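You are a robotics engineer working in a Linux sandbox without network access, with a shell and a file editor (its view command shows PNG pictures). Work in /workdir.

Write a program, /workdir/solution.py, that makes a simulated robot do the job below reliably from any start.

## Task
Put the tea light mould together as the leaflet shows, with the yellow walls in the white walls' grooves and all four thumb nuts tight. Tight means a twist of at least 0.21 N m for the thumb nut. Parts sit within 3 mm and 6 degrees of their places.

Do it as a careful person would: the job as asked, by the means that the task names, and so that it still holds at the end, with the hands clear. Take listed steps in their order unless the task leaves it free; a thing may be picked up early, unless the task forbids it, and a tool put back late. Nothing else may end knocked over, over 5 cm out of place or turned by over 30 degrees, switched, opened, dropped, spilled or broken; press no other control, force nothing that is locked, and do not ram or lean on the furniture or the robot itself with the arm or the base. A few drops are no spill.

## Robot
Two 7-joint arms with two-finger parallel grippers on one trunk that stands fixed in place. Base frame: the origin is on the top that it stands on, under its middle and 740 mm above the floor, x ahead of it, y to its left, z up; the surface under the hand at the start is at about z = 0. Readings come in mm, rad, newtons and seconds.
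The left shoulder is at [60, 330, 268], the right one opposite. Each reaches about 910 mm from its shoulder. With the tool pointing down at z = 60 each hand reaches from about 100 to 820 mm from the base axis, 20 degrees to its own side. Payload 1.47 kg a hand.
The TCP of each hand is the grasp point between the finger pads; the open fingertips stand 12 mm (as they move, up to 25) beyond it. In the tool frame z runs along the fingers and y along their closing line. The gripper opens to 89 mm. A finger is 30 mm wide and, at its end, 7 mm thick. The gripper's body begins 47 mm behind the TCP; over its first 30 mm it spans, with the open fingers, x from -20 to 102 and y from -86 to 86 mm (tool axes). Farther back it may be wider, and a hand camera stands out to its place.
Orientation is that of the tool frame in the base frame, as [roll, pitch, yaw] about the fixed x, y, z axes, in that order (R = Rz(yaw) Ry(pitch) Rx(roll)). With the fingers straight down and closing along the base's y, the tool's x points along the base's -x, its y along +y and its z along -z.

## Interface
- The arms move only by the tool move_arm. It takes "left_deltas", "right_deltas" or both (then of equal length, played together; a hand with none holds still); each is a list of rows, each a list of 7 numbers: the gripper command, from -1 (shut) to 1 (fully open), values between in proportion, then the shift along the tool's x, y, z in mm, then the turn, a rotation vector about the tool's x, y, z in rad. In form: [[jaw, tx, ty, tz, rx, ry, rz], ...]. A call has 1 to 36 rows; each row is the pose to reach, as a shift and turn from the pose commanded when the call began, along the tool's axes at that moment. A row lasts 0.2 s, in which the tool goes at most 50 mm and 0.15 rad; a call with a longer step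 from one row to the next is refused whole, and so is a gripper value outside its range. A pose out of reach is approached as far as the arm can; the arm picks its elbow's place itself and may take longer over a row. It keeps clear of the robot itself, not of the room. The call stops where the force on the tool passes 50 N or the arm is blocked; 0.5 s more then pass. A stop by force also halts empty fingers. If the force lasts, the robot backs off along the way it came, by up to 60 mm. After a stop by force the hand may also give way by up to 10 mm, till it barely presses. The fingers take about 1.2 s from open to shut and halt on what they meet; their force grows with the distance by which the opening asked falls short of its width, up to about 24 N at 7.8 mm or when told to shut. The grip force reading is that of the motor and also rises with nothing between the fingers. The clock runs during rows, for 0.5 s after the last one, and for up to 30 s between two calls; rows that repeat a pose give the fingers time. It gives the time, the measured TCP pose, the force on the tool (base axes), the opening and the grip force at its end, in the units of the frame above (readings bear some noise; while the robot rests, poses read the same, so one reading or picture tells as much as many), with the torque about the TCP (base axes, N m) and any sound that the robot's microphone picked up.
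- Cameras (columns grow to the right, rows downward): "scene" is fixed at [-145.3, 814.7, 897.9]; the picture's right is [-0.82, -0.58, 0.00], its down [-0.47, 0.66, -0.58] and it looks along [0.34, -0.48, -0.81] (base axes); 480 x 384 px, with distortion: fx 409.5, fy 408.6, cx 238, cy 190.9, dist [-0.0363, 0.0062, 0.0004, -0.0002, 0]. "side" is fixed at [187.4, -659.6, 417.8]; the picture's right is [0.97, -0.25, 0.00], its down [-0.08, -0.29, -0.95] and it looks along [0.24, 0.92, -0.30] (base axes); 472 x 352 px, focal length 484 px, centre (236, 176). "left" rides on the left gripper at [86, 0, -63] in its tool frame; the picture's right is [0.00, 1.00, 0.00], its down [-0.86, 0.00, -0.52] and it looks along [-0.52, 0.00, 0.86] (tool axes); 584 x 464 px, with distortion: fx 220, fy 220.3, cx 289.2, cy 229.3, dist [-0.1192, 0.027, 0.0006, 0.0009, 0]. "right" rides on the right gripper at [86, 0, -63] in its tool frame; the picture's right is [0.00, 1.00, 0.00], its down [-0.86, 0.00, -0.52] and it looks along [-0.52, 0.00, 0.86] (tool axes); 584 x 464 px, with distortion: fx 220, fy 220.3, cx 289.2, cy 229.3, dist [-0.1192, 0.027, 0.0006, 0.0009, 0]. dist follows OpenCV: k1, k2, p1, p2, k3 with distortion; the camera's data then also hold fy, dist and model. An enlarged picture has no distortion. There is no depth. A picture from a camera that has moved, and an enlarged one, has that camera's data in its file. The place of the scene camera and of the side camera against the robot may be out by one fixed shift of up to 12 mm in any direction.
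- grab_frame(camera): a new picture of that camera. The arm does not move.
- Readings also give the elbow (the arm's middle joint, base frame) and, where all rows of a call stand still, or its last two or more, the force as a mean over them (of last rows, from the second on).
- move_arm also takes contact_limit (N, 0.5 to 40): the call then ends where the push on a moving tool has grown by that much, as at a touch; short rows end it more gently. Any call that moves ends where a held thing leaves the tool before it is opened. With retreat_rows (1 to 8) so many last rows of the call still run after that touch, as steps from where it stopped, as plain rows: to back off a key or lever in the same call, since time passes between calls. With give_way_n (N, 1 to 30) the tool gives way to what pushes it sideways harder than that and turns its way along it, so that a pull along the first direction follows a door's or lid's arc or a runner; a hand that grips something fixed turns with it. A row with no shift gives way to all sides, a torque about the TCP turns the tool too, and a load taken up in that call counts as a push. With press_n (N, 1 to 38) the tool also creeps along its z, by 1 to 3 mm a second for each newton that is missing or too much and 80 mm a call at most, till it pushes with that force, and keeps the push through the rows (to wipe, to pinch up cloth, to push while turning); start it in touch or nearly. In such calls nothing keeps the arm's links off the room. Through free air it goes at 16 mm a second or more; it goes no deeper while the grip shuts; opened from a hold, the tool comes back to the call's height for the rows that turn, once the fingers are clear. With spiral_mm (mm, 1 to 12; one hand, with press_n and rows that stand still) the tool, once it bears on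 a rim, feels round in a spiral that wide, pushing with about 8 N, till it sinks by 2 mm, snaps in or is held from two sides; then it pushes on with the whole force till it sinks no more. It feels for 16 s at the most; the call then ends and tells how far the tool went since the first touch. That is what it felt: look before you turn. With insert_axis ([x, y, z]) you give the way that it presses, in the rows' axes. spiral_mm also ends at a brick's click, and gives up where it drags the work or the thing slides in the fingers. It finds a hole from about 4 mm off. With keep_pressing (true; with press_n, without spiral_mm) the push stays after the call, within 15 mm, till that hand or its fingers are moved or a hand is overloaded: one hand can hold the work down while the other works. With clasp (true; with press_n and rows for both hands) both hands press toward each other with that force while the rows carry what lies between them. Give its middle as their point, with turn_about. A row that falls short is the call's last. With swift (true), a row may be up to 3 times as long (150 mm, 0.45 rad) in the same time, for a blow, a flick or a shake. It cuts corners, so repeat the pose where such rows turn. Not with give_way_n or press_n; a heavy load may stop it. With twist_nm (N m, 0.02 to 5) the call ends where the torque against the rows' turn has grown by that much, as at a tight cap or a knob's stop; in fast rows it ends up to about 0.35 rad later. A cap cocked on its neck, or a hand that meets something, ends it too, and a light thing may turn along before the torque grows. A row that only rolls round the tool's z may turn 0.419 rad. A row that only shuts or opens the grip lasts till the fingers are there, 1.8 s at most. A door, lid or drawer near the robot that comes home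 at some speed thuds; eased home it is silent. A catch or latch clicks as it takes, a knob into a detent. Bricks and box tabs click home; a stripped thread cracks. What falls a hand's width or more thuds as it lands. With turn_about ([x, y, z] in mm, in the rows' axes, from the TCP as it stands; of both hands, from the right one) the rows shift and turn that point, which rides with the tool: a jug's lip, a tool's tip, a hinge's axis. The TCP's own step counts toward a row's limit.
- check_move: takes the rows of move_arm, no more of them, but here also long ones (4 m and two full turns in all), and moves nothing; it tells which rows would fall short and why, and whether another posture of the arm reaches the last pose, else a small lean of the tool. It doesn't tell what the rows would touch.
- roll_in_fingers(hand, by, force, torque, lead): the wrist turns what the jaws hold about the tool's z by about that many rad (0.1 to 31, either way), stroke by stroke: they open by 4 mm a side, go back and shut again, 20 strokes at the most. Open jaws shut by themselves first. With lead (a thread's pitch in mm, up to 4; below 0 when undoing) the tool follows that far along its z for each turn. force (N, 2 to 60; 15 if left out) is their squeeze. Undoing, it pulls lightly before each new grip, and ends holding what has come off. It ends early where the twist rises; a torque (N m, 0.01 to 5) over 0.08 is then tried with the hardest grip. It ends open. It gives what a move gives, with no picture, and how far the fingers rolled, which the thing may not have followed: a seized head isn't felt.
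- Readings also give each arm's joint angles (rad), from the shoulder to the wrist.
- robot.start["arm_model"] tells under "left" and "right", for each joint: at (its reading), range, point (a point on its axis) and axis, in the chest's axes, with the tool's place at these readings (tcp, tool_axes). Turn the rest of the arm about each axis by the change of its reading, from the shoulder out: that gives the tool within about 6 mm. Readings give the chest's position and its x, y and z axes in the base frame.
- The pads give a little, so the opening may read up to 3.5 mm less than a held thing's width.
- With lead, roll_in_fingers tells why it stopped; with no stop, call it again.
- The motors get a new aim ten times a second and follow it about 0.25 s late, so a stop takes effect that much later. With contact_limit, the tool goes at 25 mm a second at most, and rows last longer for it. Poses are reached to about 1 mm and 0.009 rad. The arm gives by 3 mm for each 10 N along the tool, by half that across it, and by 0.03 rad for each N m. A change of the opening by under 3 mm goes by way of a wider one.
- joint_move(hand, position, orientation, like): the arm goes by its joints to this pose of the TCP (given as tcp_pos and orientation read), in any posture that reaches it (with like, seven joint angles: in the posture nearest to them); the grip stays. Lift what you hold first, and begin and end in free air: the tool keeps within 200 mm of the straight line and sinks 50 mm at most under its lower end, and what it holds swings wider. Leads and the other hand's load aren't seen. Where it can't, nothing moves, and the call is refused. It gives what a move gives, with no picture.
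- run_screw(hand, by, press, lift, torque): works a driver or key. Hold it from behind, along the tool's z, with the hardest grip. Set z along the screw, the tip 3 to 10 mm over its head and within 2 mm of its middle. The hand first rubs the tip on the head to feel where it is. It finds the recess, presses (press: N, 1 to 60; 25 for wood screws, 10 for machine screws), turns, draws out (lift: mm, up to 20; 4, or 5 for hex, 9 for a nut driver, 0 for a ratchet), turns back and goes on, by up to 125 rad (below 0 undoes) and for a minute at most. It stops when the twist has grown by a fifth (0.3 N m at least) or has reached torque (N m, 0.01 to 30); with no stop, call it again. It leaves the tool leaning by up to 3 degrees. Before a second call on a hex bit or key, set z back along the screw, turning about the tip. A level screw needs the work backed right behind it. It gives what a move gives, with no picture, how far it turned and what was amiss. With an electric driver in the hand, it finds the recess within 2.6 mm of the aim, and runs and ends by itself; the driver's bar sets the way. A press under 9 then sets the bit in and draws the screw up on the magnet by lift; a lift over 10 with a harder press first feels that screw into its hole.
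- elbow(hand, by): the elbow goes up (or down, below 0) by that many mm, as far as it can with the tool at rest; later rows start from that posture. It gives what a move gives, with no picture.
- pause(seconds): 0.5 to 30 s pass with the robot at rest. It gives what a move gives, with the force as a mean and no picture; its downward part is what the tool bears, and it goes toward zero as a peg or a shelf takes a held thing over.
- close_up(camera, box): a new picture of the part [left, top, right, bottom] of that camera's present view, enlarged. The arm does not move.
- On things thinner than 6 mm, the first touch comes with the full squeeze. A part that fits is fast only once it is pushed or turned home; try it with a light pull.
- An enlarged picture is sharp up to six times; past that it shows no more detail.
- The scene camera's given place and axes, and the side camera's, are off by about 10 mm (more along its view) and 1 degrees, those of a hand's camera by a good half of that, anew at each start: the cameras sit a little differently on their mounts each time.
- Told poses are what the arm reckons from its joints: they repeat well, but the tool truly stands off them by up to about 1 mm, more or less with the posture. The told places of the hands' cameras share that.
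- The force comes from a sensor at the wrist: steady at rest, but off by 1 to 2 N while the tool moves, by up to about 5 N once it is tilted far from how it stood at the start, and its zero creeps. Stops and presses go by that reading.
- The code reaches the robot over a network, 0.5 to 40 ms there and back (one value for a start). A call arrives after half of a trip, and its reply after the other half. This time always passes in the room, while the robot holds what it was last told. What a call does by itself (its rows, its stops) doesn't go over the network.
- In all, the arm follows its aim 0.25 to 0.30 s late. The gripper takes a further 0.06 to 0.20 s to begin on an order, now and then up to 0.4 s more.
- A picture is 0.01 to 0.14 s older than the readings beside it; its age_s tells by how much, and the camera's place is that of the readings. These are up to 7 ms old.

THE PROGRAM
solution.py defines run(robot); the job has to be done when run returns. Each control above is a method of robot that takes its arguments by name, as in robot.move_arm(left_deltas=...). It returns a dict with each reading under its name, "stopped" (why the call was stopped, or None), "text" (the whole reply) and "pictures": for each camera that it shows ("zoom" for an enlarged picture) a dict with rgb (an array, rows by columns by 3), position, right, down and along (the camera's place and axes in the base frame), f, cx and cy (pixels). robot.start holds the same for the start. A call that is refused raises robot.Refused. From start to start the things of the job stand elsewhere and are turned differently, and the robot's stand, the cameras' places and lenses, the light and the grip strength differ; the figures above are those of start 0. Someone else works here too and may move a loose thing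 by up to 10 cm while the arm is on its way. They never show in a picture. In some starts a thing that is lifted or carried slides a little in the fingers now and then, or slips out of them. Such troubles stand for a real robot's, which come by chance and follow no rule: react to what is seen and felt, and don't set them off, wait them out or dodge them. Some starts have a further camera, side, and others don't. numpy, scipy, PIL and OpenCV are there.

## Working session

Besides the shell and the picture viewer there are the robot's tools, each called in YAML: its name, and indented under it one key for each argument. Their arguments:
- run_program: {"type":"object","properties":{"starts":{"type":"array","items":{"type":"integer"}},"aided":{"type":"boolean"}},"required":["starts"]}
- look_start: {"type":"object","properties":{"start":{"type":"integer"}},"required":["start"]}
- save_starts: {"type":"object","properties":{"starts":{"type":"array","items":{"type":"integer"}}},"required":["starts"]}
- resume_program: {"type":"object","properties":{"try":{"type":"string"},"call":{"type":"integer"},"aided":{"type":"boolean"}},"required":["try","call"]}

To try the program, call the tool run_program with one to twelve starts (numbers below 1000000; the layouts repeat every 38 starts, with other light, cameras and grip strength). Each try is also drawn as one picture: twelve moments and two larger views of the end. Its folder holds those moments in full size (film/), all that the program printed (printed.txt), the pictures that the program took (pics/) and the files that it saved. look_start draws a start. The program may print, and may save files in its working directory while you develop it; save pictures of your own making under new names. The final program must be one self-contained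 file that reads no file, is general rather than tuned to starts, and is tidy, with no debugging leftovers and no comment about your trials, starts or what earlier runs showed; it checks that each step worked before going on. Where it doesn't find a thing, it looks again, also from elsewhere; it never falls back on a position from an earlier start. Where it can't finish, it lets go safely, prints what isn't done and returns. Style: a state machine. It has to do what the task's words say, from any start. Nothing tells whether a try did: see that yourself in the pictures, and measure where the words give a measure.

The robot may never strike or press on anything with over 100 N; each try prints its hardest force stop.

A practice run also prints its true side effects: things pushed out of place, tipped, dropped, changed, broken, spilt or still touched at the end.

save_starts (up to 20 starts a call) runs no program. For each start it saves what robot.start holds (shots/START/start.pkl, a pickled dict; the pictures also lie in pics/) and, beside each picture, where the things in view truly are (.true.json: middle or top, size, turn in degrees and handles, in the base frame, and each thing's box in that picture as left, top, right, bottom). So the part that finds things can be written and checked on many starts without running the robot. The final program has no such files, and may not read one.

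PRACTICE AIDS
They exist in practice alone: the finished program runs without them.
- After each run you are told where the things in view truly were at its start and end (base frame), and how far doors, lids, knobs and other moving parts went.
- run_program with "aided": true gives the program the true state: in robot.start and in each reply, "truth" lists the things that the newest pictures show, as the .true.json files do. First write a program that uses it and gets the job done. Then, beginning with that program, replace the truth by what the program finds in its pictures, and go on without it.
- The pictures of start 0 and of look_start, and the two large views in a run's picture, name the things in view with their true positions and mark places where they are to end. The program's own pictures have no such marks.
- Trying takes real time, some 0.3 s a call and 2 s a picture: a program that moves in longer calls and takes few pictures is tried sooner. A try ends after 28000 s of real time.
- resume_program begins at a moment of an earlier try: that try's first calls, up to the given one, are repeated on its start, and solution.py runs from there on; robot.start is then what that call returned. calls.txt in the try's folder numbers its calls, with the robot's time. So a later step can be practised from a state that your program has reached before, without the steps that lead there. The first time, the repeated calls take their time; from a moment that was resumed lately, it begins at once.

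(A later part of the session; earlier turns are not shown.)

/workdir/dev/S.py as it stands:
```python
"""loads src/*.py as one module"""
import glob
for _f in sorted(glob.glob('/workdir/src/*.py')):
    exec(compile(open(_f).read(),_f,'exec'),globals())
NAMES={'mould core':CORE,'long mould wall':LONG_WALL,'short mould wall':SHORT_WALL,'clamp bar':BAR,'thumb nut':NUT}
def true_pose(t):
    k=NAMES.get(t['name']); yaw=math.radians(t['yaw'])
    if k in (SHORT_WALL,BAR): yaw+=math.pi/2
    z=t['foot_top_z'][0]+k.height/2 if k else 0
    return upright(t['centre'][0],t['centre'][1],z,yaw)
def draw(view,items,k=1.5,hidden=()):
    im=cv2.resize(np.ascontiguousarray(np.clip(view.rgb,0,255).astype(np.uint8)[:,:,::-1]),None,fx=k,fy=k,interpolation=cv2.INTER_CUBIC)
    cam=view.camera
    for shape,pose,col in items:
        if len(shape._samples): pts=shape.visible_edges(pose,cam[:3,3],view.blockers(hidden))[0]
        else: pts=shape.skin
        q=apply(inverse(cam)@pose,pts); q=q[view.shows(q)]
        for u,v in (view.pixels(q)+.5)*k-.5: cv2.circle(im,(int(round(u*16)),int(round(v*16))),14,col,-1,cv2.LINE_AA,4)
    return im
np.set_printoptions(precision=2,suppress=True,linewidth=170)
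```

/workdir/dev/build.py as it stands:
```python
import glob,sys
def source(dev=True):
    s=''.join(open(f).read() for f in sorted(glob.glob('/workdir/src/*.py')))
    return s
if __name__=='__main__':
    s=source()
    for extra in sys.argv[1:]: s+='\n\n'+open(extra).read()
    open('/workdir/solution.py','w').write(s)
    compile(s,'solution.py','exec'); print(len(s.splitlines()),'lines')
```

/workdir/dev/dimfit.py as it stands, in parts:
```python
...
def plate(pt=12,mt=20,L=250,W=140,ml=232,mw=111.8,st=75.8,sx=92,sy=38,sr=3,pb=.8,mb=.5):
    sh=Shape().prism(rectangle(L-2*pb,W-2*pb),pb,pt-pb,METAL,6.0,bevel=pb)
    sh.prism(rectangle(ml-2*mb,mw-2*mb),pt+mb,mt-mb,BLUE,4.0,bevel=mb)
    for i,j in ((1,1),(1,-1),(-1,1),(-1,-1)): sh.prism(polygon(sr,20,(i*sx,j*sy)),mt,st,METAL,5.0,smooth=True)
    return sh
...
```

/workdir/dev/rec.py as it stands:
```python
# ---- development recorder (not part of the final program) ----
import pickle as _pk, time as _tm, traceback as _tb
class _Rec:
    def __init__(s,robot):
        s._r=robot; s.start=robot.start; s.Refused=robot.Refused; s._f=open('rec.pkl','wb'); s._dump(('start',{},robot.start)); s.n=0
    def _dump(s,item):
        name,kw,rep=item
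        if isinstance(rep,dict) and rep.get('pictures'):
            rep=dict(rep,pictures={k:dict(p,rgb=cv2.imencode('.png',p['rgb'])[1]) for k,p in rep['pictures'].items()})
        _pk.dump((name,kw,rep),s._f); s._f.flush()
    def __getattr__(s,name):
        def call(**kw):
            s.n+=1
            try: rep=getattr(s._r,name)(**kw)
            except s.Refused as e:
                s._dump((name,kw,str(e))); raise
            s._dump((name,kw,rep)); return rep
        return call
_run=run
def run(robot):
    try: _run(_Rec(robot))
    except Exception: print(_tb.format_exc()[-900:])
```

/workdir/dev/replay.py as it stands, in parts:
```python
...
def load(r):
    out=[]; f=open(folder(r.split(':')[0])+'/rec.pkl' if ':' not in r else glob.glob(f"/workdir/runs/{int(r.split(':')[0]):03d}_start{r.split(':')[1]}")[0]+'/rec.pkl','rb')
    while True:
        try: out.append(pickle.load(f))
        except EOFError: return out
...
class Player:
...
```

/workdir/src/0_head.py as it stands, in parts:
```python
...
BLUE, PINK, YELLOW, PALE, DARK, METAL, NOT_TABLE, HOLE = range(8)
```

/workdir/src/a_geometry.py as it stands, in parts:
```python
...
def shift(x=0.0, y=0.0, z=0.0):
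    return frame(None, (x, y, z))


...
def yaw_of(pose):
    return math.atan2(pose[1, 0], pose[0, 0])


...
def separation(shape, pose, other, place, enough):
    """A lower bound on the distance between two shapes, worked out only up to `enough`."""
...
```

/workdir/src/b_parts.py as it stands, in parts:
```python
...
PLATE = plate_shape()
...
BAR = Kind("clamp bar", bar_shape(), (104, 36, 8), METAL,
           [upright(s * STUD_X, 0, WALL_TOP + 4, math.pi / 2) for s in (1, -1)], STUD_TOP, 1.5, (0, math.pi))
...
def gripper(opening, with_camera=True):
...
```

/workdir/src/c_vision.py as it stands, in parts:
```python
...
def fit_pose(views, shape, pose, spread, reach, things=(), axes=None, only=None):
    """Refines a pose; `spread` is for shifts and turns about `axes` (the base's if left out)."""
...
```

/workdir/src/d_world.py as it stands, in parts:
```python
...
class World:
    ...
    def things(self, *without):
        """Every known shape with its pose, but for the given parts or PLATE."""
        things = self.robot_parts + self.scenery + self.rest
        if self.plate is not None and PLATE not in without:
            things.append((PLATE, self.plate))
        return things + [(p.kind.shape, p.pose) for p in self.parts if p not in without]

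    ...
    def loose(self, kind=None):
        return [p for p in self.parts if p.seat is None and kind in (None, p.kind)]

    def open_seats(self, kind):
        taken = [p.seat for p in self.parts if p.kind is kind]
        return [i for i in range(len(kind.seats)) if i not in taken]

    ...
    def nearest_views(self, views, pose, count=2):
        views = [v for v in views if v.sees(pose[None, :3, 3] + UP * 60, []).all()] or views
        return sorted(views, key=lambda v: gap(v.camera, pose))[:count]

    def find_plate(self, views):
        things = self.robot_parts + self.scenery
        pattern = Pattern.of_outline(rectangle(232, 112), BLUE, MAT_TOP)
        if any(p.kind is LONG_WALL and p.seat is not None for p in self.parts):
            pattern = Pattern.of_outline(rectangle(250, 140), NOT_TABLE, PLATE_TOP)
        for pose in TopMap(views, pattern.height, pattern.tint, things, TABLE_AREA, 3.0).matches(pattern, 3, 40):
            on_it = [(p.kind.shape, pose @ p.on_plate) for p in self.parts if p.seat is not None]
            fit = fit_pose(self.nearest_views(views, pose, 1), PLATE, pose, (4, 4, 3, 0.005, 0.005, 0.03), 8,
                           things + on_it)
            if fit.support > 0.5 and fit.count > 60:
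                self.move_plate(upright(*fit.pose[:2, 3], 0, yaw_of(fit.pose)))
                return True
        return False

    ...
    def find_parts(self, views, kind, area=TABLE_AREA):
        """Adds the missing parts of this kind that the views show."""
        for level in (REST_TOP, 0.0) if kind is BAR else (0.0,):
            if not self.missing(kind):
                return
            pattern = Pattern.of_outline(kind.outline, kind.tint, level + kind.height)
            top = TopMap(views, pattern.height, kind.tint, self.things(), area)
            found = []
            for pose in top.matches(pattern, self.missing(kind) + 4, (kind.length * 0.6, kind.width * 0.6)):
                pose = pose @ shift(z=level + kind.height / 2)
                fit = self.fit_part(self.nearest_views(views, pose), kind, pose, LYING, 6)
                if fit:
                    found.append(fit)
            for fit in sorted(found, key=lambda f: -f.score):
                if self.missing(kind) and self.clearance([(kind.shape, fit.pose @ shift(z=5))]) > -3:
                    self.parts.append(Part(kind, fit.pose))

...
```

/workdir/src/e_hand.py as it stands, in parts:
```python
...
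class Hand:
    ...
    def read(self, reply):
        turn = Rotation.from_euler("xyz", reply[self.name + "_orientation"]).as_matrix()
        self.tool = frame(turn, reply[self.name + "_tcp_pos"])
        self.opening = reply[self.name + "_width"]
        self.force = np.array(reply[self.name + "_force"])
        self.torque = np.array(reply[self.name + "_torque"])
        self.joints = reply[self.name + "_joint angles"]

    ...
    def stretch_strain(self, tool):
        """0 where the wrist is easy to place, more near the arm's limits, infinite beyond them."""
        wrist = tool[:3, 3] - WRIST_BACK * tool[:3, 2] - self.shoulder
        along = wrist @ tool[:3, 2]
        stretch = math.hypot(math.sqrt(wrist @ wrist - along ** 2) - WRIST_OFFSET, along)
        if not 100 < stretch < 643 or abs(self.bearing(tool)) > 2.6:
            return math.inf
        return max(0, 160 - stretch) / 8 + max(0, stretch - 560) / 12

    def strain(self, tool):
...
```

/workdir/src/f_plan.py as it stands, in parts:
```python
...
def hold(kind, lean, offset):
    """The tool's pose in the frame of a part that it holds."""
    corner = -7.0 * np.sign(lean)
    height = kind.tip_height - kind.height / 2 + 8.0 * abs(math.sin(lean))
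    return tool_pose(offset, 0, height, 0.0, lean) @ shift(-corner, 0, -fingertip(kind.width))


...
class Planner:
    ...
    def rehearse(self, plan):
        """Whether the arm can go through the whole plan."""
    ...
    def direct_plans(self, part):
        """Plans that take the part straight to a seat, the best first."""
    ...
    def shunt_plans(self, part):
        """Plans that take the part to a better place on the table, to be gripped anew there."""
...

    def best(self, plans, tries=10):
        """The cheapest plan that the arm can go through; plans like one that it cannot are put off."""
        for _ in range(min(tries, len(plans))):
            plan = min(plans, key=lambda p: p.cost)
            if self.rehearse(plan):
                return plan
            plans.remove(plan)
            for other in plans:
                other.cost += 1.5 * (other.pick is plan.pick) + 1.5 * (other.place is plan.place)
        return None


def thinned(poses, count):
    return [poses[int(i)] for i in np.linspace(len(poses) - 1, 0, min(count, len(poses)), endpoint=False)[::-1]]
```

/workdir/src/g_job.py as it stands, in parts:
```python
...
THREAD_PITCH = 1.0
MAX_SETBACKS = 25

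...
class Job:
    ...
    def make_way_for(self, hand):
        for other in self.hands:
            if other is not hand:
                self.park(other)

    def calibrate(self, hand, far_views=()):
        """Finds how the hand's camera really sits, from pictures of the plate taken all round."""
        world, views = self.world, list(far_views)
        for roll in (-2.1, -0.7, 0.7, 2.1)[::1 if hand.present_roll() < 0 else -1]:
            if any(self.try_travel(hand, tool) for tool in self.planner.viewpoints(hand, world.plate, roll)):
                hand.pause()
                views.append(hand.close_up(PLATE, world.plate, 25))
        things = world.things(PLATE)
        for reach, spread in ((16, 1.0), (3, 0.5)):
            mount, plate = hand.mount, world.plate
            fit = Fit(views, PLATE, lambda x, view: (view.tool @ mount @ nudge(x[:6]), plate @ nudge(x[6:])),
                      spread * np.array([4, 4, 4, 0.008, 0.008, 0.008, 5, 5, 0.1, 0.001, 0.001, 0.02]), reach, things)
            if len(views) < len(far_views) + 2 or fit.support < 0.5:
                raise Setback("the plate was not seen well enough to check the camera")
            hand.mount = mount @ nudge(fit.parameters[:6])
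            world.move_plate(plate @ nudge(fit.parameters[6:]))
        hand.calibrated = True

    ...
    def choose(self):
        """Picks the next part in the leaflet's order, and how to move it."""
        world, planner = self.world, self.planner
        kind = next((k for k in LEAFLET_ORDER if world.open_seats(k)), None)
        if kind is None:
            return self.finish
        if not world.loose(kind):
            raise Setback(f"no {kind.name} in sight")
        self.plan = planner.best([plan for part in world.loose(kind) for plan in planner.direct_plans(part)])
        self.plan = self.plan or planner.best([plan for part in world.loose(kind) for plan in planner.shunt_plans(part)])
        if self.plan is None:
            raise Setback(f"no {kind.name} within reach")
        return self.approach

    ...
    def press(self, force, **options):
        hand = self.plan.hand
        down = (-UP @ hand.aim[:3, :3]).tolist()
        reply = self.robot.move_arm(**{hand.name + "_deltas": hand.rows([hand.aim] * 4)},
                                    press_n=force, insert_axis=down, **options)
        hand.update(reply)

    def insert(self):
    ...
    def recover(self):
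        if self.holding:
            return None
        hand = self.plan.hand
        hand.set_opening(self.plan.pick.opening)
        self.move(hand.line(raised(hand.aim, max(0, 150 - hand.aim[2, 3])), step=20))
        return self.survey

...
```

View /workdir/tmp/a.png

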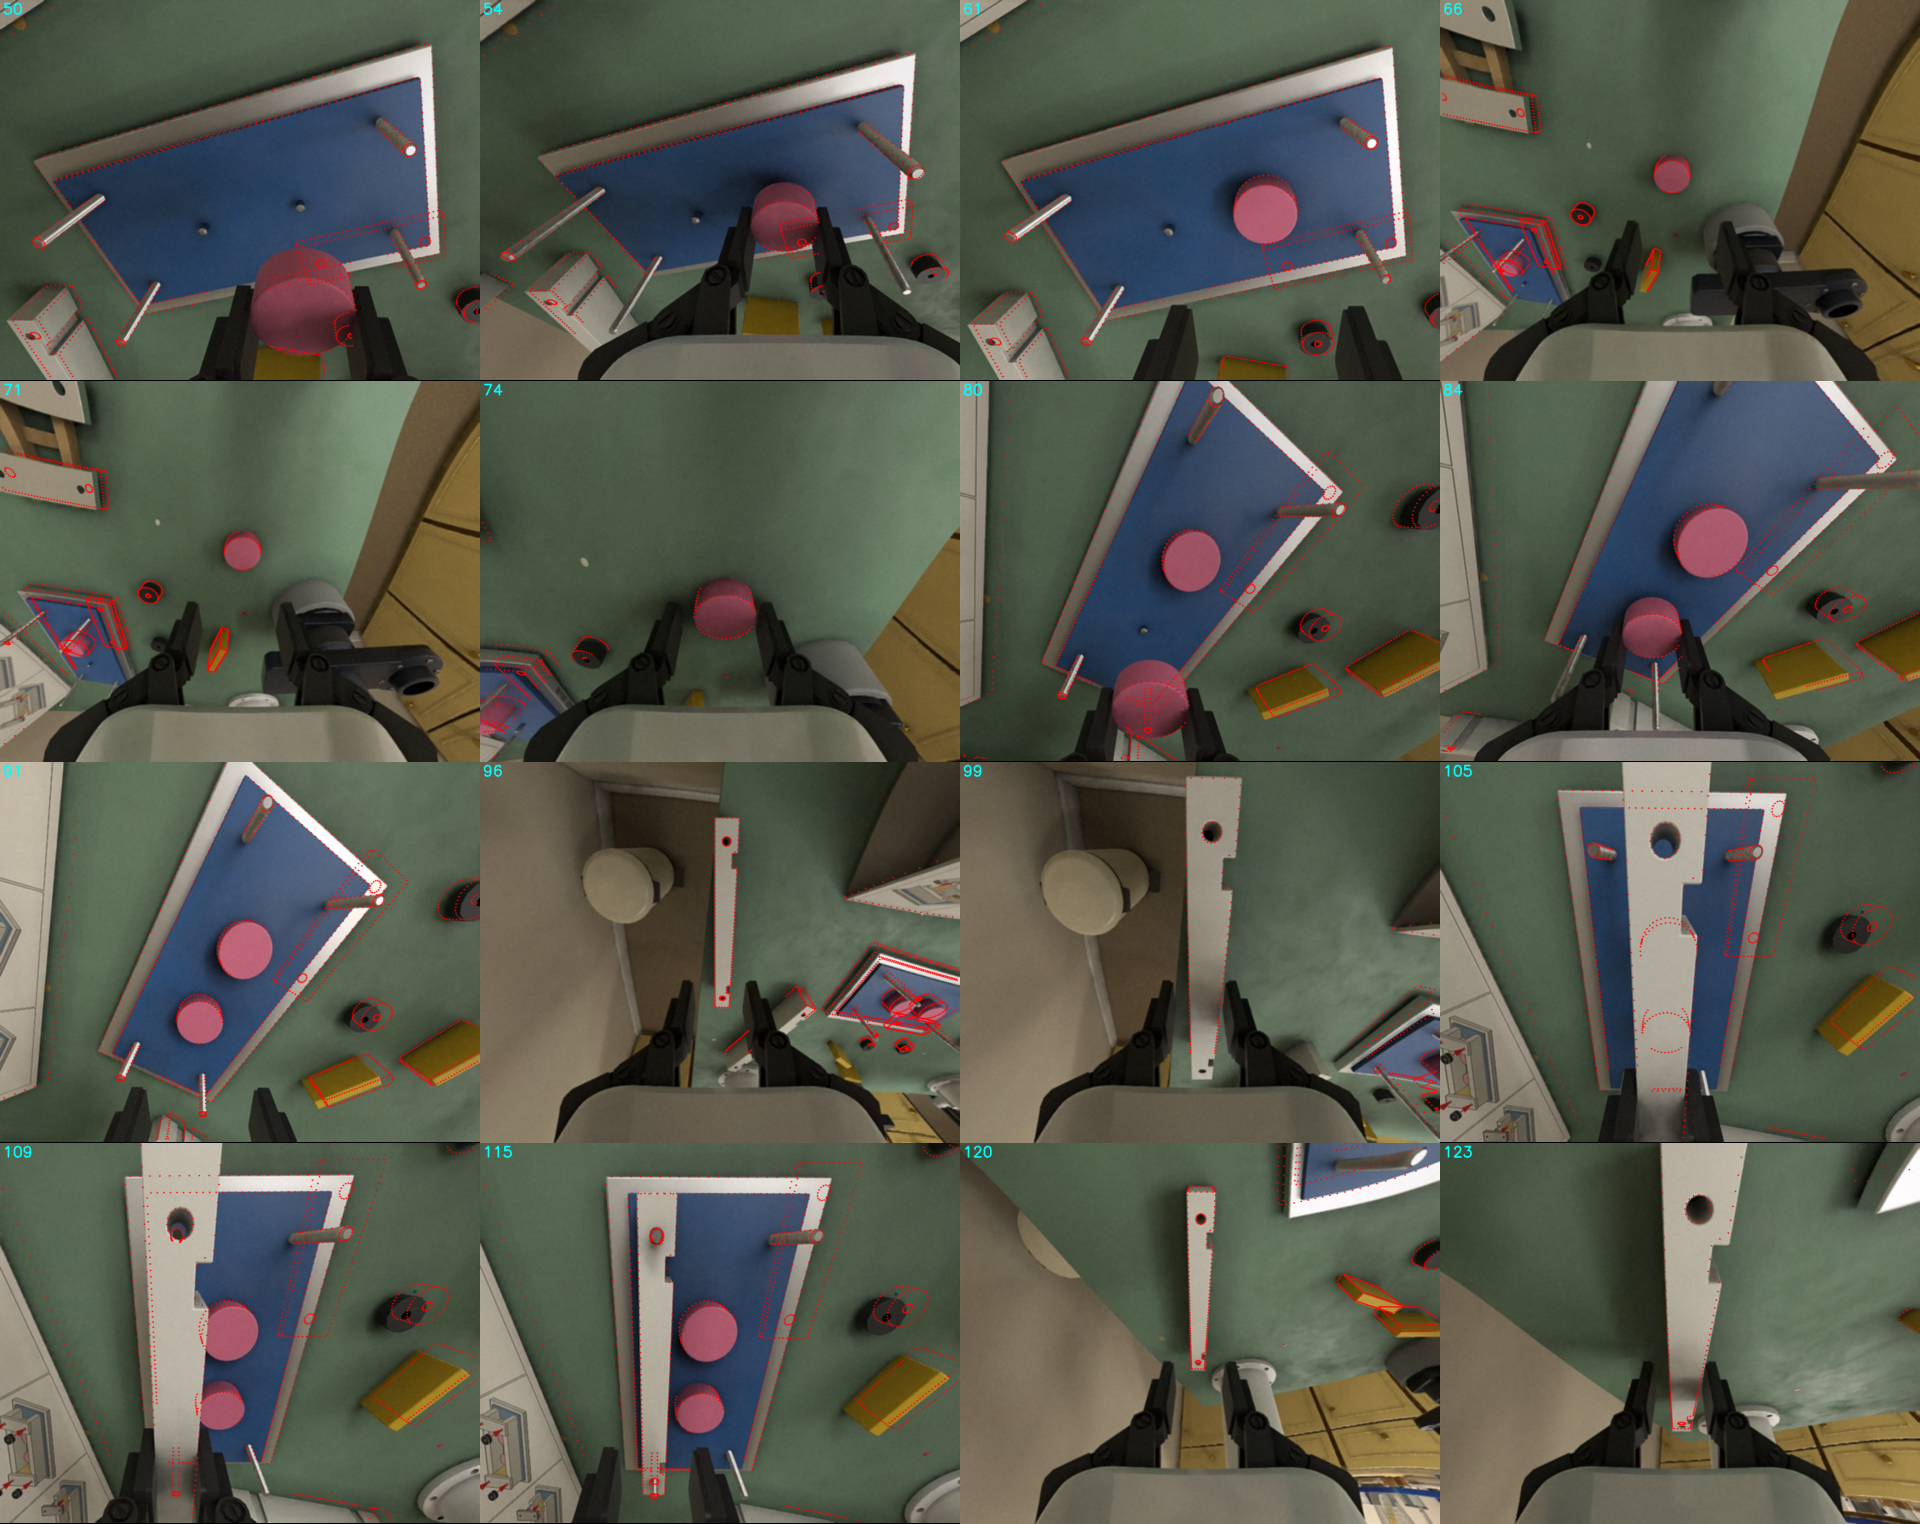

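```bash
cd /workdir && for r in 10:21 10:3 10:20; do FITS=1 python3 dev/views.py $r 0 37 4 480 | grep -E "PLATE" | cut -c1-170; done; FITS=1 python3 dev/views.py 10:21 0 37 4 480 | grep -E "LEAF|CLOCK|BAR" | awk '$5>0.6' | cut -c1-100 | tail -22
```

```text
20 PLATE 8 sup 0.91 score 0.72 n 428 [  0.05  -6.86 -15.62] [ -1.07  -0.14 -12.16] 
36 PLATE 16 sup 0.60 score 0.44 n 2840 [ -4.66   5.25 -12.39] [ 6.13 -1.52 -5.94] [ 5.2   0.43 -0.01 -0.   -0.    0.01]
36 PLATE 3 sup 0.60 score 0.44 n 2842 [ 0.03 -0.1  -0.07] [ 0.09  0.08 -0.02] [-0.03 -0.15  0.    0.   -0.   -0.  ]
20 PLATE 8 sup 0.92 score 0.76 n 430 [-0.68  1.28  0.48] [  2.17  -3.17 -23.93] 
36 PLATE 16 sup 0.93 score 0.68 n 2925 [-2.76 -1.65  0.78] [-2.29  3.3  -8.64] [ 1.73  1.29 -0.03 -0.   -0.    0.01]
36 PLATE 3 sup 0.93 score 0.68 n 2924 [-0.01 -0.01  0.01] [-0.05  0.04 -0.05] [ 0.   -0.   -0.01 -0.    0.    0.  ]
20 PLATE 8 sup 0.94 score 0.69 n 429 [-1.72 -2.64 -4.78] [-0.09 -0.9  15.2 ] 
36 PLATE 16 sup 0.94 score 0.70 n 2783 [ 4.07  3.1  -1.56] [-9.31 -0.83  7.92] [-3.94  7.21  0.01 -0.   -0.   -0.01]
36 PLATE 3 sup 0.94 score 0.70 n 2783 [ 0.01 -0.01 -0.  ] [-0.02 -0.03  0.05] [ 0.  0.  0. -0. -0. -0.]
20 LEAFLET 20 sup 0.89 score 0.83 n 128 [ 1.33  4.38 -0.79] [ 1.74  0.23 -3.12] 
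20 LEAFLET 20 sup 0.91 score 0.84 n 129 [  1.33 -22.49  -0.77] [ 1.88  0.31 -3.13] 
20 LEAFLET 20 sup 0.88 score 0.72 n 125 [ 2.05 23.5   0.02] [-0.33 -0.28 -3.63] 
20 LEAFLET 20 sup 0.62 score 0.56 n 146 [  1.1  -20.96   0.11] [-0.08 -0.02 -4.45] 
20 LEAFLET 20 sup 0.65 score 0.61 n 129 [ 1.89  3.07 -0.07] [-0.08  0.06 -3.41] 
20 LEAFLET 20 sup 0.64 score 0.50 n 148 [ 1.42 32.43  0.19] [-0.23 -0.2  -4.34] 
20 LEAFLET 20 sup 0.64 score 0.50 n 148 [1.41 5.55 0.23] [-0.2  -0.25 -4.51] 
20 LEAFLET 20 sup 1.00 score 0.78 n 31 [-3.15 -0.56 -0.03] [  0.49   0.06 -39.61] 
36 LEAFLET 20 sup 0.95 score 0.88 n 131 [ 0.98 -1.09  0.14] [-0.53 -0.48 -0.9 ] 
36 LEAFLET 20 sup 1.00 score 0.94 n 131 [ -0.04 -25.88   2.67] [ 0.35 -2.92 -0.48] 
36 LEAFLET 20 sup 1.00 score 0.89 n 128 [-0.2  32.13  2.94] [ 0.96 -2.84  2.  ] 
36 LEAFLET 20 sup 1.00 score 0.75 n 32 [-1.17  2.16 -0.02] [  0.19   0.04 -17.61] 
36 LEAFLET 20 sup 0.79 score 0.51 n 42 [ 1.57 -1.08  0.02] [  0.25   0.   -17.5 ] 
36 LEAFLET 20 sup 1.00 score 0.77 n 32 [  1.69 -24.4    0.13] [ 0.32 -0.15  0.78] 
36 CLOCK 20 sup 0.95 score 0.66 n 100 [-1.5  -0.96 -1.48] [ 1.06 -0.11  0.  ] 
36 BAR 6 sup 1.00 score 0.69 n 264 [-1.54 -0.4  -0.65] [  0.09  -0.14 -33.23] 
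36 BAR 6 sup 1.00 score 0.78 n 264 [ 0.34 -0.27 -0.46] [ 0.16 -0.09 22.52] 
36 BAR 6 sup 0.98 score 0.52 n 90 [4.04 6.34 0.05] [ 0.01 -0.   -0.29] 
36 BAR 6 sup 0.98 score 0.81 n 93 [ 1.58  0.16 -0.02] [  0.    -0.01 -26.93] 
36 BAR 6 sup 0.99 score 0.51 n 90 [ 4.01 -5.13  0.01] [ 0.   -0.02 -0.56] 
36 BAR 6 sup 0.93 score 0.78 n 98 [-0.57  3.15 -0.05] [  0.02   0.02 -24.11] 
```

View /workdir/tmp/a.png

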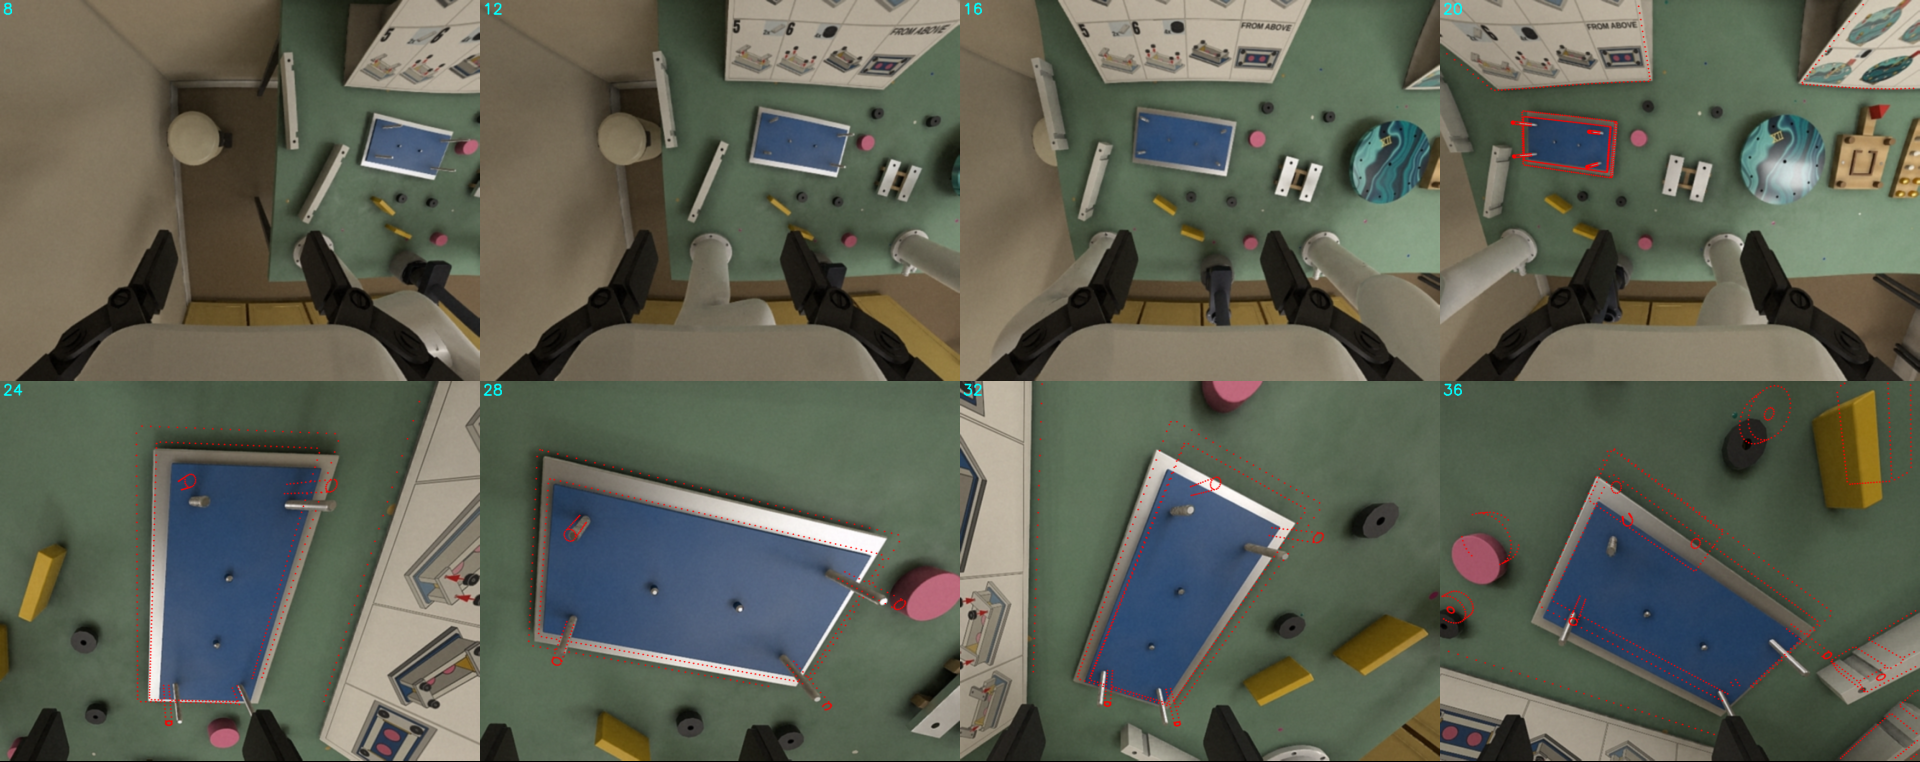

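```bash
cd /workdir && python3 - <<'E'
import sys; sys.path.insert(0,'/workdir/dev')
import replay
c=replay.load('10:3')
for i in range(190,241):
    n,kw,rep=c[i]
    if n=='check_move' and 'left_deltas' in kw: print(i,len(kw['left_deltas']),rep['text'][-330:] if isinstance(rep,dict) else rep)
    elif n=='move_arm': print(i,n,rep['left_tcp_pos'],rep['left_joint angles'])
E
```

```text
192 move_arm [190.5, 621.0, 380.2] [0.019, -0.81, -0.689, 2.054, -0.487, 1.742, 0.504]
196 move_arm [190.6, 621.0, 380.2] [0.019, -0.81, -0.689, 2.054, -0.487, 1.742, 0.504]
200 move_arm [190.6, 621.0, 380.2] [0.019, -0.81, -0.689, 2.054, -0.487, 1.742, 0.504]
209 move_arm [190.6, 620.9, 380.2] [0.019, -0.81, -0.689, 2.054, -0.487, 1.742, 0.504]
216 move_arm [190.6, 621.0, 380.2] [0.019, -0.81, -0.689, 2.054, -0.487, 1.742, 0.504]
218 move_arm [190.6, 620.9, 380.2] [0.019, -0.81, -0.689, 2.054, -0.487, 1.742, 0.504]
219 10 every row is in reach
220 move_arm [300.0, 559.6, 379.7] [0.387, -1.07, -0.689, 2.211, -0.565, 1.534, -0.164]
223 7 every row is in reach
224 move_arm [299.5, 309.9, 379.5] [0.431, -1.073, -0.134, 2.449, -0.225, 1.478, 0.335]
227 7 every row is in reach
228 move_arm [299.7, 59.8, 380.3] [0.492, -0.585, 0.361, 2.169, -0.023, 1.321, 0.815]
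231 7 every row is in reach
232 move_arm [299.7, -190.1, 380.5] [0.663, 0.332, 0.77, 1.316, -0.524, 1.525, 1.403]
239 31 every row is in reach
240 24 every row is in reach
```

```bash
cd /workdir && python3 - <<'E'
import sys; sys.path.insert(0,'/workdir/dev')
import replay
c=replay.load('10:3')
for i in range(191,219):
    n,kw,rep=c[i]
    if n=='check_move': print(i,list(kw),rep['text'][-200:] if isinstance(rep,dict) else rep)
    elif n=='move_arm': print(i,n,list(kw),rep['right_tcp_pos'],rep['right_joint angles'])
E
```

```text
191 ['right_deltas'] every row is in reach
192 move_arm ['right_deltas'] [303.0, 219.3, 174.5] [1.094, 0.487, 0.075, 1.539, -0.038, 1.119, -0.604]
195 ['right_deltas'] every row is in reach
196 move_arm ['right_deltas'] [308.2, 228.5, 174.3] [1.464, 0.375, -0.271, 1.815, -0.244, 0.737, 1.002]
199 ['right_deltas'] every row is in reach
200 move_arm ['right_deltas'] [376.1, 206.5, 175.3] [1.34, 0.606, -0.415, 1.403, 0.25, 1.187, 1.918]
203 ['right_deltas']  9 (row 8: the arm would meet the other arm; short by 7.0 mm and 0.035 rad; no clear posture reaches the last pose from here; it does with the tool turned by [0.262, 0.0, 0.0] rad about the base axes)
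204 ['right_deltas'] 9 (row 8: the arm would meet the other arm; short by 11.0 mm and 0.052 rad; no clear posture reaches the last pose from here; it does with the tool turned by [0.262, 0.0, 0.0] rad about the base axes)
205 ['right_deltas'] 9 (row 8: the arm would meet the other arm; short by 14.0 mm and 0.035 rad; no clear posture reaches the last pose from here; it does with the tool turned by [0.262, 0.0, 0.0] rad about the base axes)
206 ['right_deltas'] 9 (row 8: the arm would meet the other arm; short by 19.0 mm and 0.052 rad; no clear posture reaches the last pose from here; it does with the tool turned by [0.262, 0.0, 0.0] rad about the base axes)
207 ['right_deltas']  (row 12: the arm would meet the other arm; short by 37.0 mm and 0.052 rad; no clear posture reaches the last pose from here; it does with the tool turned by [0.262, 0.0, 0.0] rad about the base axes)
208 ['right_deltas'] every row is in reach
209 move_arm ['right_deltas'] [339.8, -247.9, 299.1] [1.103, -0.815, -0.567, 2.386, -0.401, 1.491, 0.723]
210 ['right_deltas']  (row 13: the arm would meet the other arm; short by 16.0 mm and 0.017 rad; no clear posture reaches the last pose from here; it does with the tool turned by [0.262, 0.0, 0.0] rad about the base axes)
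211 ['right_deltas'] 14 (row 14: the arm would meet the other arm; short by 16.0 mm and 0.0 rad; no clear posture reaches the last pose from here; it does with the tool turned by [0.262, 0.0, 0.0] rad about the base axes)
212 ['right_deltas']  (row 13: the arm would meet the other arm; short by 20.0 mm and 0.017 rad; no clear posture reaches the last pose from here; it does with the tool turned by [0.262, 0.0, 0.0] rad about the base axes)
213 ['right_deltas'] 14 (row 14: the arm would meet the other arm; short by 20.0 mm and 0.0 rad; no clear posture reaches the last pose from here; it does with the tool turned by [0.262, 0.0, 0.0] rad about the base axes)
214 ['right_deltas']  16 (row 15: the arm would meet the other arm; short by 7.0 mm and 0.0 rad; no clear posture reaches the last pose from here; it does with the tool turned by [0.262, 0.0, 0.0] rad about the base axes)
215 ['right_deltas']  17 (row 16: the arm would meet the other arm; short by 4.0 mm and 0.0 rad; no clear posture reaches the last pose from here; it does with the tool turned by [0.262, 0.0, 0.0] rad about the base axes)
216 move_arm ['right_deltas'] [340.1, -247.6, 299.2] [1.103, -0.813, -0.567, 2.384, -0.401, 1.491, 0.724]
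217 ['right_deltas'] every row is in reach
218 move_arm ['right_deltas'] [190.3, -620.5, 380.1] [0.471, -1.124, -0.74, 2.004, -0.735, 2.009, 0.829]
```

```bash
cd /workdir && cat > dev/ed.py <<'E'
def sub(p,a,b,n=1):
    p='/workdir/src/'+p if not p.startswith('/') else p
    s=open(p).read(); assert a in s,(p,a); open(p,'w').write(s.replace(a,b) if n==0 else s.replace(a,b,n))
def between(p,a,b,new):
    p='/workdir/src/'+p if not p.startswith('/') else p
    s=open(p).read(); i=s.index(a); j=s.index(b,i) if b else len(s); open(p,'w').write(s[:i]+new+s[j:])
E
python3 - <<'E'
import sys; sys.path.insert(0,'/workdir/dev')
from ed import *
sub('g_job.py','''        for reach, spread in ((16, 1.0), (3, 0.5)):''','''        for reach, spread, only in ((24, 1.0, BLUE), (6, 0.7, BLUE), (2, 0.5, None)):''')
sub('g_job.py','''0.1, 0.001, 0.001, 0.02]), reach, things)''','''0.1, 0.001, 0.001, 0.02]),
                      reach, things, only)''')
sub('d_world.py','''            fit = fit_pose(self.nearest_views(views, pose, 1), PLATE, pose, (4, 4, 3, 0.005, 0.005, 0.03), 8,
                           things + on_it)
''','''            nearest = self.nearest_views(views, pose, 1)
            fit = fit_pose(nearest, PLATE, pose, (4, 4, 3, 0.005, 0.005, 0.03), 8, things + on_it, only=BLUE)
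''')
between('f_plan.py',"    def best(self, plans, tries=10):","def thinned",'''
''')
between('g_job.py',"        self.plan = planner.best(","        if self.plan is None:",'''        self.plan = (self.best([plan for part in world.loose(kind) for plan in planner.direct_plans(part)])
                     or self.best([plan for part in world.loose(kind) for plan in planner.shunt_plans(part)]))
''')
sub('g_job.py','''    def calibrate(self''','''    def best(self, plans, tries=12):
        """The cheapest plan that the arm can go through; plans like one that it cannot are put off."""
        for _ in range(min(tries, len(plans))):
            plan = min(plans, key=lambda p: p.cost)
            self.make_way_for(plan.hand)
            if self.planner.rehearse(plan):
                return plan
            plans.remove(plan)
            for other in plans:
                other.cost += 1.5 * (other.pick is plan.pick) + 1.5 * (other.place is plan.place)
        return None

    def calibrate(self''')
sub('g_job.py','''        if self.holding:
            return None
        hand = self.plan.hand
''','''        hand = self.plan.hand
        if self.holding and hand.opening > 5:
            return None
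        self.holding = False
''')
sub('e_hand.py','''        return max(0, 160 - stretch) / 8 + max(0, stretch - 560) / 12
''','''        to_other_shoulder = np.linalg.norm(wrist[:2] + (0, 2 * self.shoulder[1]))
        return max(0, 160 - stretch) / 8 + max(0, stretch - 560) / 12 + max(0, 240 - to_other_shoulder) / 20
''')
sub('g_job.py',"MAX_SETBACKS = 25","MAX_SETBACKS = 4")
E
for r in 10:21 10:3 10:20 9:0; do FITS=1 python3 dev/views.py $r 0 37 4 480 | grep -E "PLATE" | cut -c1-170; done; echo 'LEAFLET_ORDER_ALL=LEAFLET_ORDER
_os=World.open_seats
World.open_seats=lambda s,k: [] if k in (CORE,SHORT_WALL) else _os(s,k)' > dev/quick.py; python3 dev/build.py dev/rec.py dev/quick.py
```

```text
20 PLATE 8 sup 0.99 score 0.97 n 172 [  0.24  -6.82 -14.31] [ -0.93   0.23 -12.38] 
36 PLATE 24 sup 1.00 score 0.97 n 1162 [ -1.47  -3.35 -17.04] [ 6.59  0.29 -4.87] [ 3.5  -9.81 -0.01 -0.   -0.    0.01]
36 PLATE 6 sup 1.00 score 0.97 n 1162 [ 0.    0.01 -0.02] [ 0.02 -0.01 -0.05] [-0.01 -0.   -0.   -0.   -0.    0.  ]
36 PLATE 2 sup 0.93 score 0.74 n 2870 [ 0.16  0.37 -0.13] [ 1.07 -0.72 -0.17] [ 0.06  0.   -0.    0.   -0.   -0.  ]
20 PLATE 8 sup 0.95 score 0.93 n 174 [-0.32  1.42 -0.21] [  0.16  -0.75 -23.13] 
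36 PLATE 24 sup 0.98 score 0.94 n 1175 [-2.96 -2.21  0.63] [-4.37  3.92 -8.03] [ 1.28  1.34 -0.01  0.   -0.    0.01]
36 PLATE 6 sup 0.98 score 0.94 n 1176 [0.   0.   0.03] [-0.02  0.04 -0.12] [ 0.02  0.   -0.    0.    0.    0.  ]
36 PLATE 2 sup 0.93 score 0.68 n 2924 [0.19 0.55 0.12] [ 2.02 -0.61 -0.53] [ 0.05  0.01 -0.01 -0.    0.    0.  ]
20 PLATE 8 sup 0.99 score 0.95 n 169 [-1.45 -2.43 -5.24] [ 0.53 -1.18 17.03] 
36 PLATE 24 sup 0.99 score 0.95 n 1147 [ 3.93  2.6  -1.51] [-11.19  -0.16   7.95] [-4.17  7.48 -0.01 -0.   -0.   -0.01]
36 PLATE 6 sup 0.99 score 0.95 n 1147 [ 0.01 -0.02 -0.  ] [-0.05 -0.05  0.05] [-0.   -0.   -0.01 -0.   -0.   -0.  ]
36 PLATE 2 sup 0.94 score 0.70 n 2783 [ 0.15  0.48 -0.02] [ 1.85 -0.68 -0.05] [ 0.03  0.02  0.    0.   -0.    0.  ]
20 PLATE 8 sup 0.99 score 0.95 n 172 [-1.61 -1.02 -2.28] [ 0.1  -0.05  6.62] 
1535 lines
```

run_program:
  starts: [21,28]
  aided: true

```text
start 21: the program ran to its end; ended at 143 s after 108 calls; force stops 0; side effects: none; picture: runs/011_start21/film.png
truly, at the start (base frame, mm): mould plate middle [377.0, 97.0, 39.0], turned -98.0 degrees; mould core middle [95.0, -96.0, 10.0], turned 157.0 degrees; long mould wall middle [473.0, 438.0, 20.0], turned -173.0 degrees; short mould wall middle [214.0, 146.0, 20.0], turned -36.0 degrees; clamp bar middle [292.0, -176.0, 16.0], turned -102.0 degrees; mould core middle [387.0, -91.0, 10.0], turned -78.0 degrees; long mould wall middle [274.0, 338.0, 20.0], turned 157.0 degrees; short mould wall middle [132.0, 73.0, 20.0], turned -21.0 degrees; clamp bar middle [276.0, -249.0, 16.0], turned -102.0 degrees; thumb nut middle [232.0, 77.0, 8.0], turned 120.0 degrees; thumb nut middle [451.0, -285.0, 8.0], turned 56.0 degrees; thumb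 nut middle [464.0, -115.0, 8.0], turned -63.0 degrees; thumb nut middle [219.0, -34.0, 8.0], turned 2.0 degrees; mould leaflet middle [623.0, 85.0, 133.0], turned -90.0 degrees; clamp bar rest middle [284.0, -213.0, 6.0], turned -102.0 degrees
truly, at the end (base frame, mm): mould plate middle [377.0, 97.0, 39.0], turned -98.0 degrees; mould core middle [95.0, -96.0, 10.0], turned 157.0 degrees; long mould wall middle [415.0, 91.0, 40.0], turned 82.0 degrees; short mould wall middle [214.0, 146.0, 20.0], turned -36.0 degrees; clamp bar middle [364.0, 6.0, 64.0], turned -99.0 degrees; mould core middle [387.0, -91.0, 10.0], turned -78.0 degrees; long mould wall middle [340.0, 103.0, 40.0], turned -98.0 degrees; short mould wall middle [132.0, 73.0, 20.0], turned -21.0 degrees; clamp bar middle [276.0, -249.0, 16.0], turned -102.0 degrees; thumb nut middle [232.0, 77.0, 8.0], turned 120.0 degrees; thumb nut middle [451.0, -285.0, 8.0], turned 56.0 degrees; thumb nut middle [464.0, -115.0, 8.0], turned -63.0 degrees; thumb nut middle [219.0, -34.0, 8.0], turned 2.0 degrees; mould leaflet middle [623.0, 85.0, 133.0], turned -90.0 degrees; clamp bar rest middle [284.0, -213.0, 6.0], turned -102.0 degrees; resin clock face middle [336.0, -450.0, 46.0], turned -65.0 degrees
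long wall left -0.1 seen [-0.2 -0.5  0.1] 0.99
long wall left 1.2 seen [ 0.2  0.3 -0.1] 1.0
clamp bar left 0.0 seen [ 0.6 -1.1  0.2] 1.0
Setback in choose: no clamp bar within reach
Traceback (most recent call last):
  File "solution.py", line 1529, in run
    try: _run(_Rec(robot))
         ~~~~^^^^^^^^^^^^^
  File "solution.py", line 1506, in run
    Job(robot).run()
    ~~~~~~~~~~~~~~^^
  File "solution.py", line 1223, in run
    state = state()
  File "solution.py", line 1491, in recover
    hand = self.plan.hand
           ^^^^^^^^^^^^^^
AttributeError: 'NoneType' object has no attribute 'hand'

start 28: the program ran to its end; ended at 142 s after 108 calls; force stops 0; side effects: none; picture: runs/011_start28/film.png
truly, at the start (base frame, mm): mould plate middle [293.0, 44.0, 39.0], turned -97.0 degrees; mould core middle [139.0, -34.0, 10.0], turned -16.0 degrees; long mould wall middle [226.0, 406.0, 20.0], turned -1.0 degrees; short mould wall middle [335.0, 248.0, 20.0], turned 74.0 degrees; clamp bar middle [270.0, -222.0, 16.0], turned -93.0 degrees; mould core middle [450.0, -169.0, 10.0], turned 15.0 degrees; long mould wall middle [300.0, 348.0, 20.0], turned 173.0 degrees; short mould wall middle [523.0, 381.0, 20.0], turned 1.0 degrees; clamp bar middle [267.0, -296.0, 16.0], turned -93.0 degrees; thumb nut middle [453.0, -328.0, 8.0], turned 91.0 degrees; thumb nut middle [443.0, -37.0, 8.0], turned -138.0 degrees; thumb nut middle [439.0, -238.0, 8.0], turned 160.0 degrees; thumb nut middle [420.0, 43.0, 8.0], turned -151.0 degrees; mould leaflet middle [630.0, 65.0, 133.0], turned -90.0 degrees; clamp bar rest middle [269.0, -259.0, 6.0], turned -93.0 degrees
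truly, at the end (base frame, mm): mould plate middle [293.0, 44.0, 39.0], turned -97.0 degrees; mould core middle [139.0, -34.0, 10.0], turned -16.0 degrees; long mould wall middle [256.0, 49.0, 40.0], turned -97.0 degrees; short mould wall middle [335.0, 248.0, 20.0], turned 74.0 degrees; clamp bar middle [281.0, -46.0, 64.0], turned -98.0 degrees; mould core middle [450.0, -169.0, 10.0], turned 15.0 degrees; long mould wall middle [331.0, 40.0, 40.0], turned 83.0 degrees; short mould wall middle [523.0, 381.0, 20.0], turned 1.0 degrees; clamp bar middle [267.0, -296.0, 16.0], turned -93.0 degrees; thumb nut middle [453.0, -328.0, 8.0], turned 91.0 degrees; thumb nut middle [443.0, -37.0, 8.0], turned -138.0 degrees; thumb nut middle [439.0, -238.0, 8.0], turned 160.0 degrees; thumb nut middle [420.0, 43.0, 8.0], turned -151.0 degrees; clamp bar rest middle [269.0, -259.0, 6.0], turned -93.0 degrees; mould leaflet middle [630.0, 65.0, 133.0], turned -90.0 degrees; resin clock face middle [336.0, -450.0, 46.0], turned -65.0 degrees
long wall left -0.1 seen [-0.1  0.4  0.4] 0.99
long wall left 0.4 seen [ 0.1 -0.3  0.6] 0.99
clamp bar left 0.1 seen [0.3 0.1 0. ] 1.0
Setback in choose: no clamp bar within reach
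Traceback (most recent call last):
  File "solution.py", line 1529, in run
    try: _run(_Rec(robot))
         ~~~~^^^^^^^^^^^^^
  File "solution.py", line 1506, in run
    Job(robot).run()
    ~~~~~~~~~~~~~~^^
  File "solution.py", line 1223, in run
    state = state()
  File "solution.py", line 1491, in recover
    hand = self.plan.hand
           ^^^^^^^^^^^^^^
AttributeError: 'NoneType' object has no attribute 'hand'
```

```bash
cd /workdir && cat > tmp/dbg.py <<'E'
import sys; sys.path.insert(0,'/workdir/dev')
import replay,S; from S import *
exec(open('/workdir/dev/quick.py').read(),S.__dict__)
for run in sys.argv[1:]:
    P=replay.Player(replay.load(run)); job=Job(P)
    try: job.run()
    except (replay.End,AttributeError) as e: print('end',e)
    for p in job.world.loose(BAR):
        print(p.pose[:3,3],yaw_of(p.pose)); tool=p.pose@hold(BAR,0,0)
        print([(round(separation(gripper(46),tool,*t,8),1),t[1][:3,3].round()) for t in job.world.things(p) if separation(gripper(46),tool,*t,8)<8])
    tool=job.world.plate@BAR.seats[job.world.open_seats(BAR)[0]]@hold(BAR,0,0)
    print([(round(separation(gripper(46),tool,*t,8),1),t[1][:3,3].round()) for t in job.world.things() if separation(gripper(46),tool,*t,8)<8])
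E
python3 tmp/dbg.py 11:28 | tail -4; python3 dev/replay.py 11:28 100 | cut -c1-200
```

```text
end 'NoneType' object has no attribute 'hand'
[335.11 -32.23  16.  ] 1.438416746822118
[(np.float64(-0.6), array([292.,  45.,  -0.])), (np.float64(-1.5), array([330.,  40.,  40.])), (np.float64(-5.9), array([280., -46.,  64.]))]
[]
100 move_ l 3  t133 [280.1, -45.8, 108.7] w 36.1 F [0.3, -0.4, -0.6] T [0.05, 0.04, 0.01] 
101 pause l  {'seconds': 0.5} t134 [280.2, -46.1, 108.9] w 36.1 F [0.1, -0.4, -0.6] T [0.06, 0.01, 0.01] 
102 close_up
103 move_ l 1  t135 [280.3, -46.1, 106.0] w 36.1 F [0.3, -0.2, -0.5] T [0.04, 0.04, 0.0] 
104 move_ l 12 {'contact_limit': 6} t138 [280.5, -46.1, 85.2] w 36.1 F [0.1, -0.5, 0.7] T [0.07, 0.05, 0.0] stopped in row 12 (left hand): the force on the tool changed by as much as was asked; the co
105 move_ l 1  t140 [280.5, -46.0, 85.1] w 52.4 F [0.2, -0.3, 0.5] T [0.05, 0.03, 0.0] 
106 move_ l 4  t141 [280.4, -46.4, 115.3] w 52.4 F [0.3, -0.3, 0.0] T [0.05, 0.05, 0.0] 
107 move_ l 2  t142 [280.8, -45.9, 150.0] w 52.4 F [0.2, -0.2, 0.0] T [0.03, 0.04, 0.0] 
108 close_up
```

```bash
cd /workdir && python3 - <<'E'
import sys; sys.path.insert(0,'/workdir/dev')
from ed import *
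sub('d_world.py',"for fit in sorted(found, key=lambda f: -f.score):","for fit in sorted(found, key=lambda f: -f.score * math.sqrt(f.count)):")
sub('d_world.py',"fit.pose @ shift(z=5))]) > -3:","fit.pose @ shift(z=1))]) > -2:")
sub('g_job.py',"np.array([4, 4, 4, 0.008","np.array([5, 5, 10, 0.008")
sub('d_world.py',"(4, 4, 3, 0.005, 0.005, 0.03), 8","(4, 4, 8, 0.005, 0.005, 0.03), 10")
sub('g_job.py','''        hand = self.plan.hand
        if self.holding and''','''        if self.plan is None:
            return self.survey
        hand = self.plan.hand
        if self.holding and''')
E
python3 dev/build.py dev/rec.py dev/quick.py
```

```text
1537 lines
```

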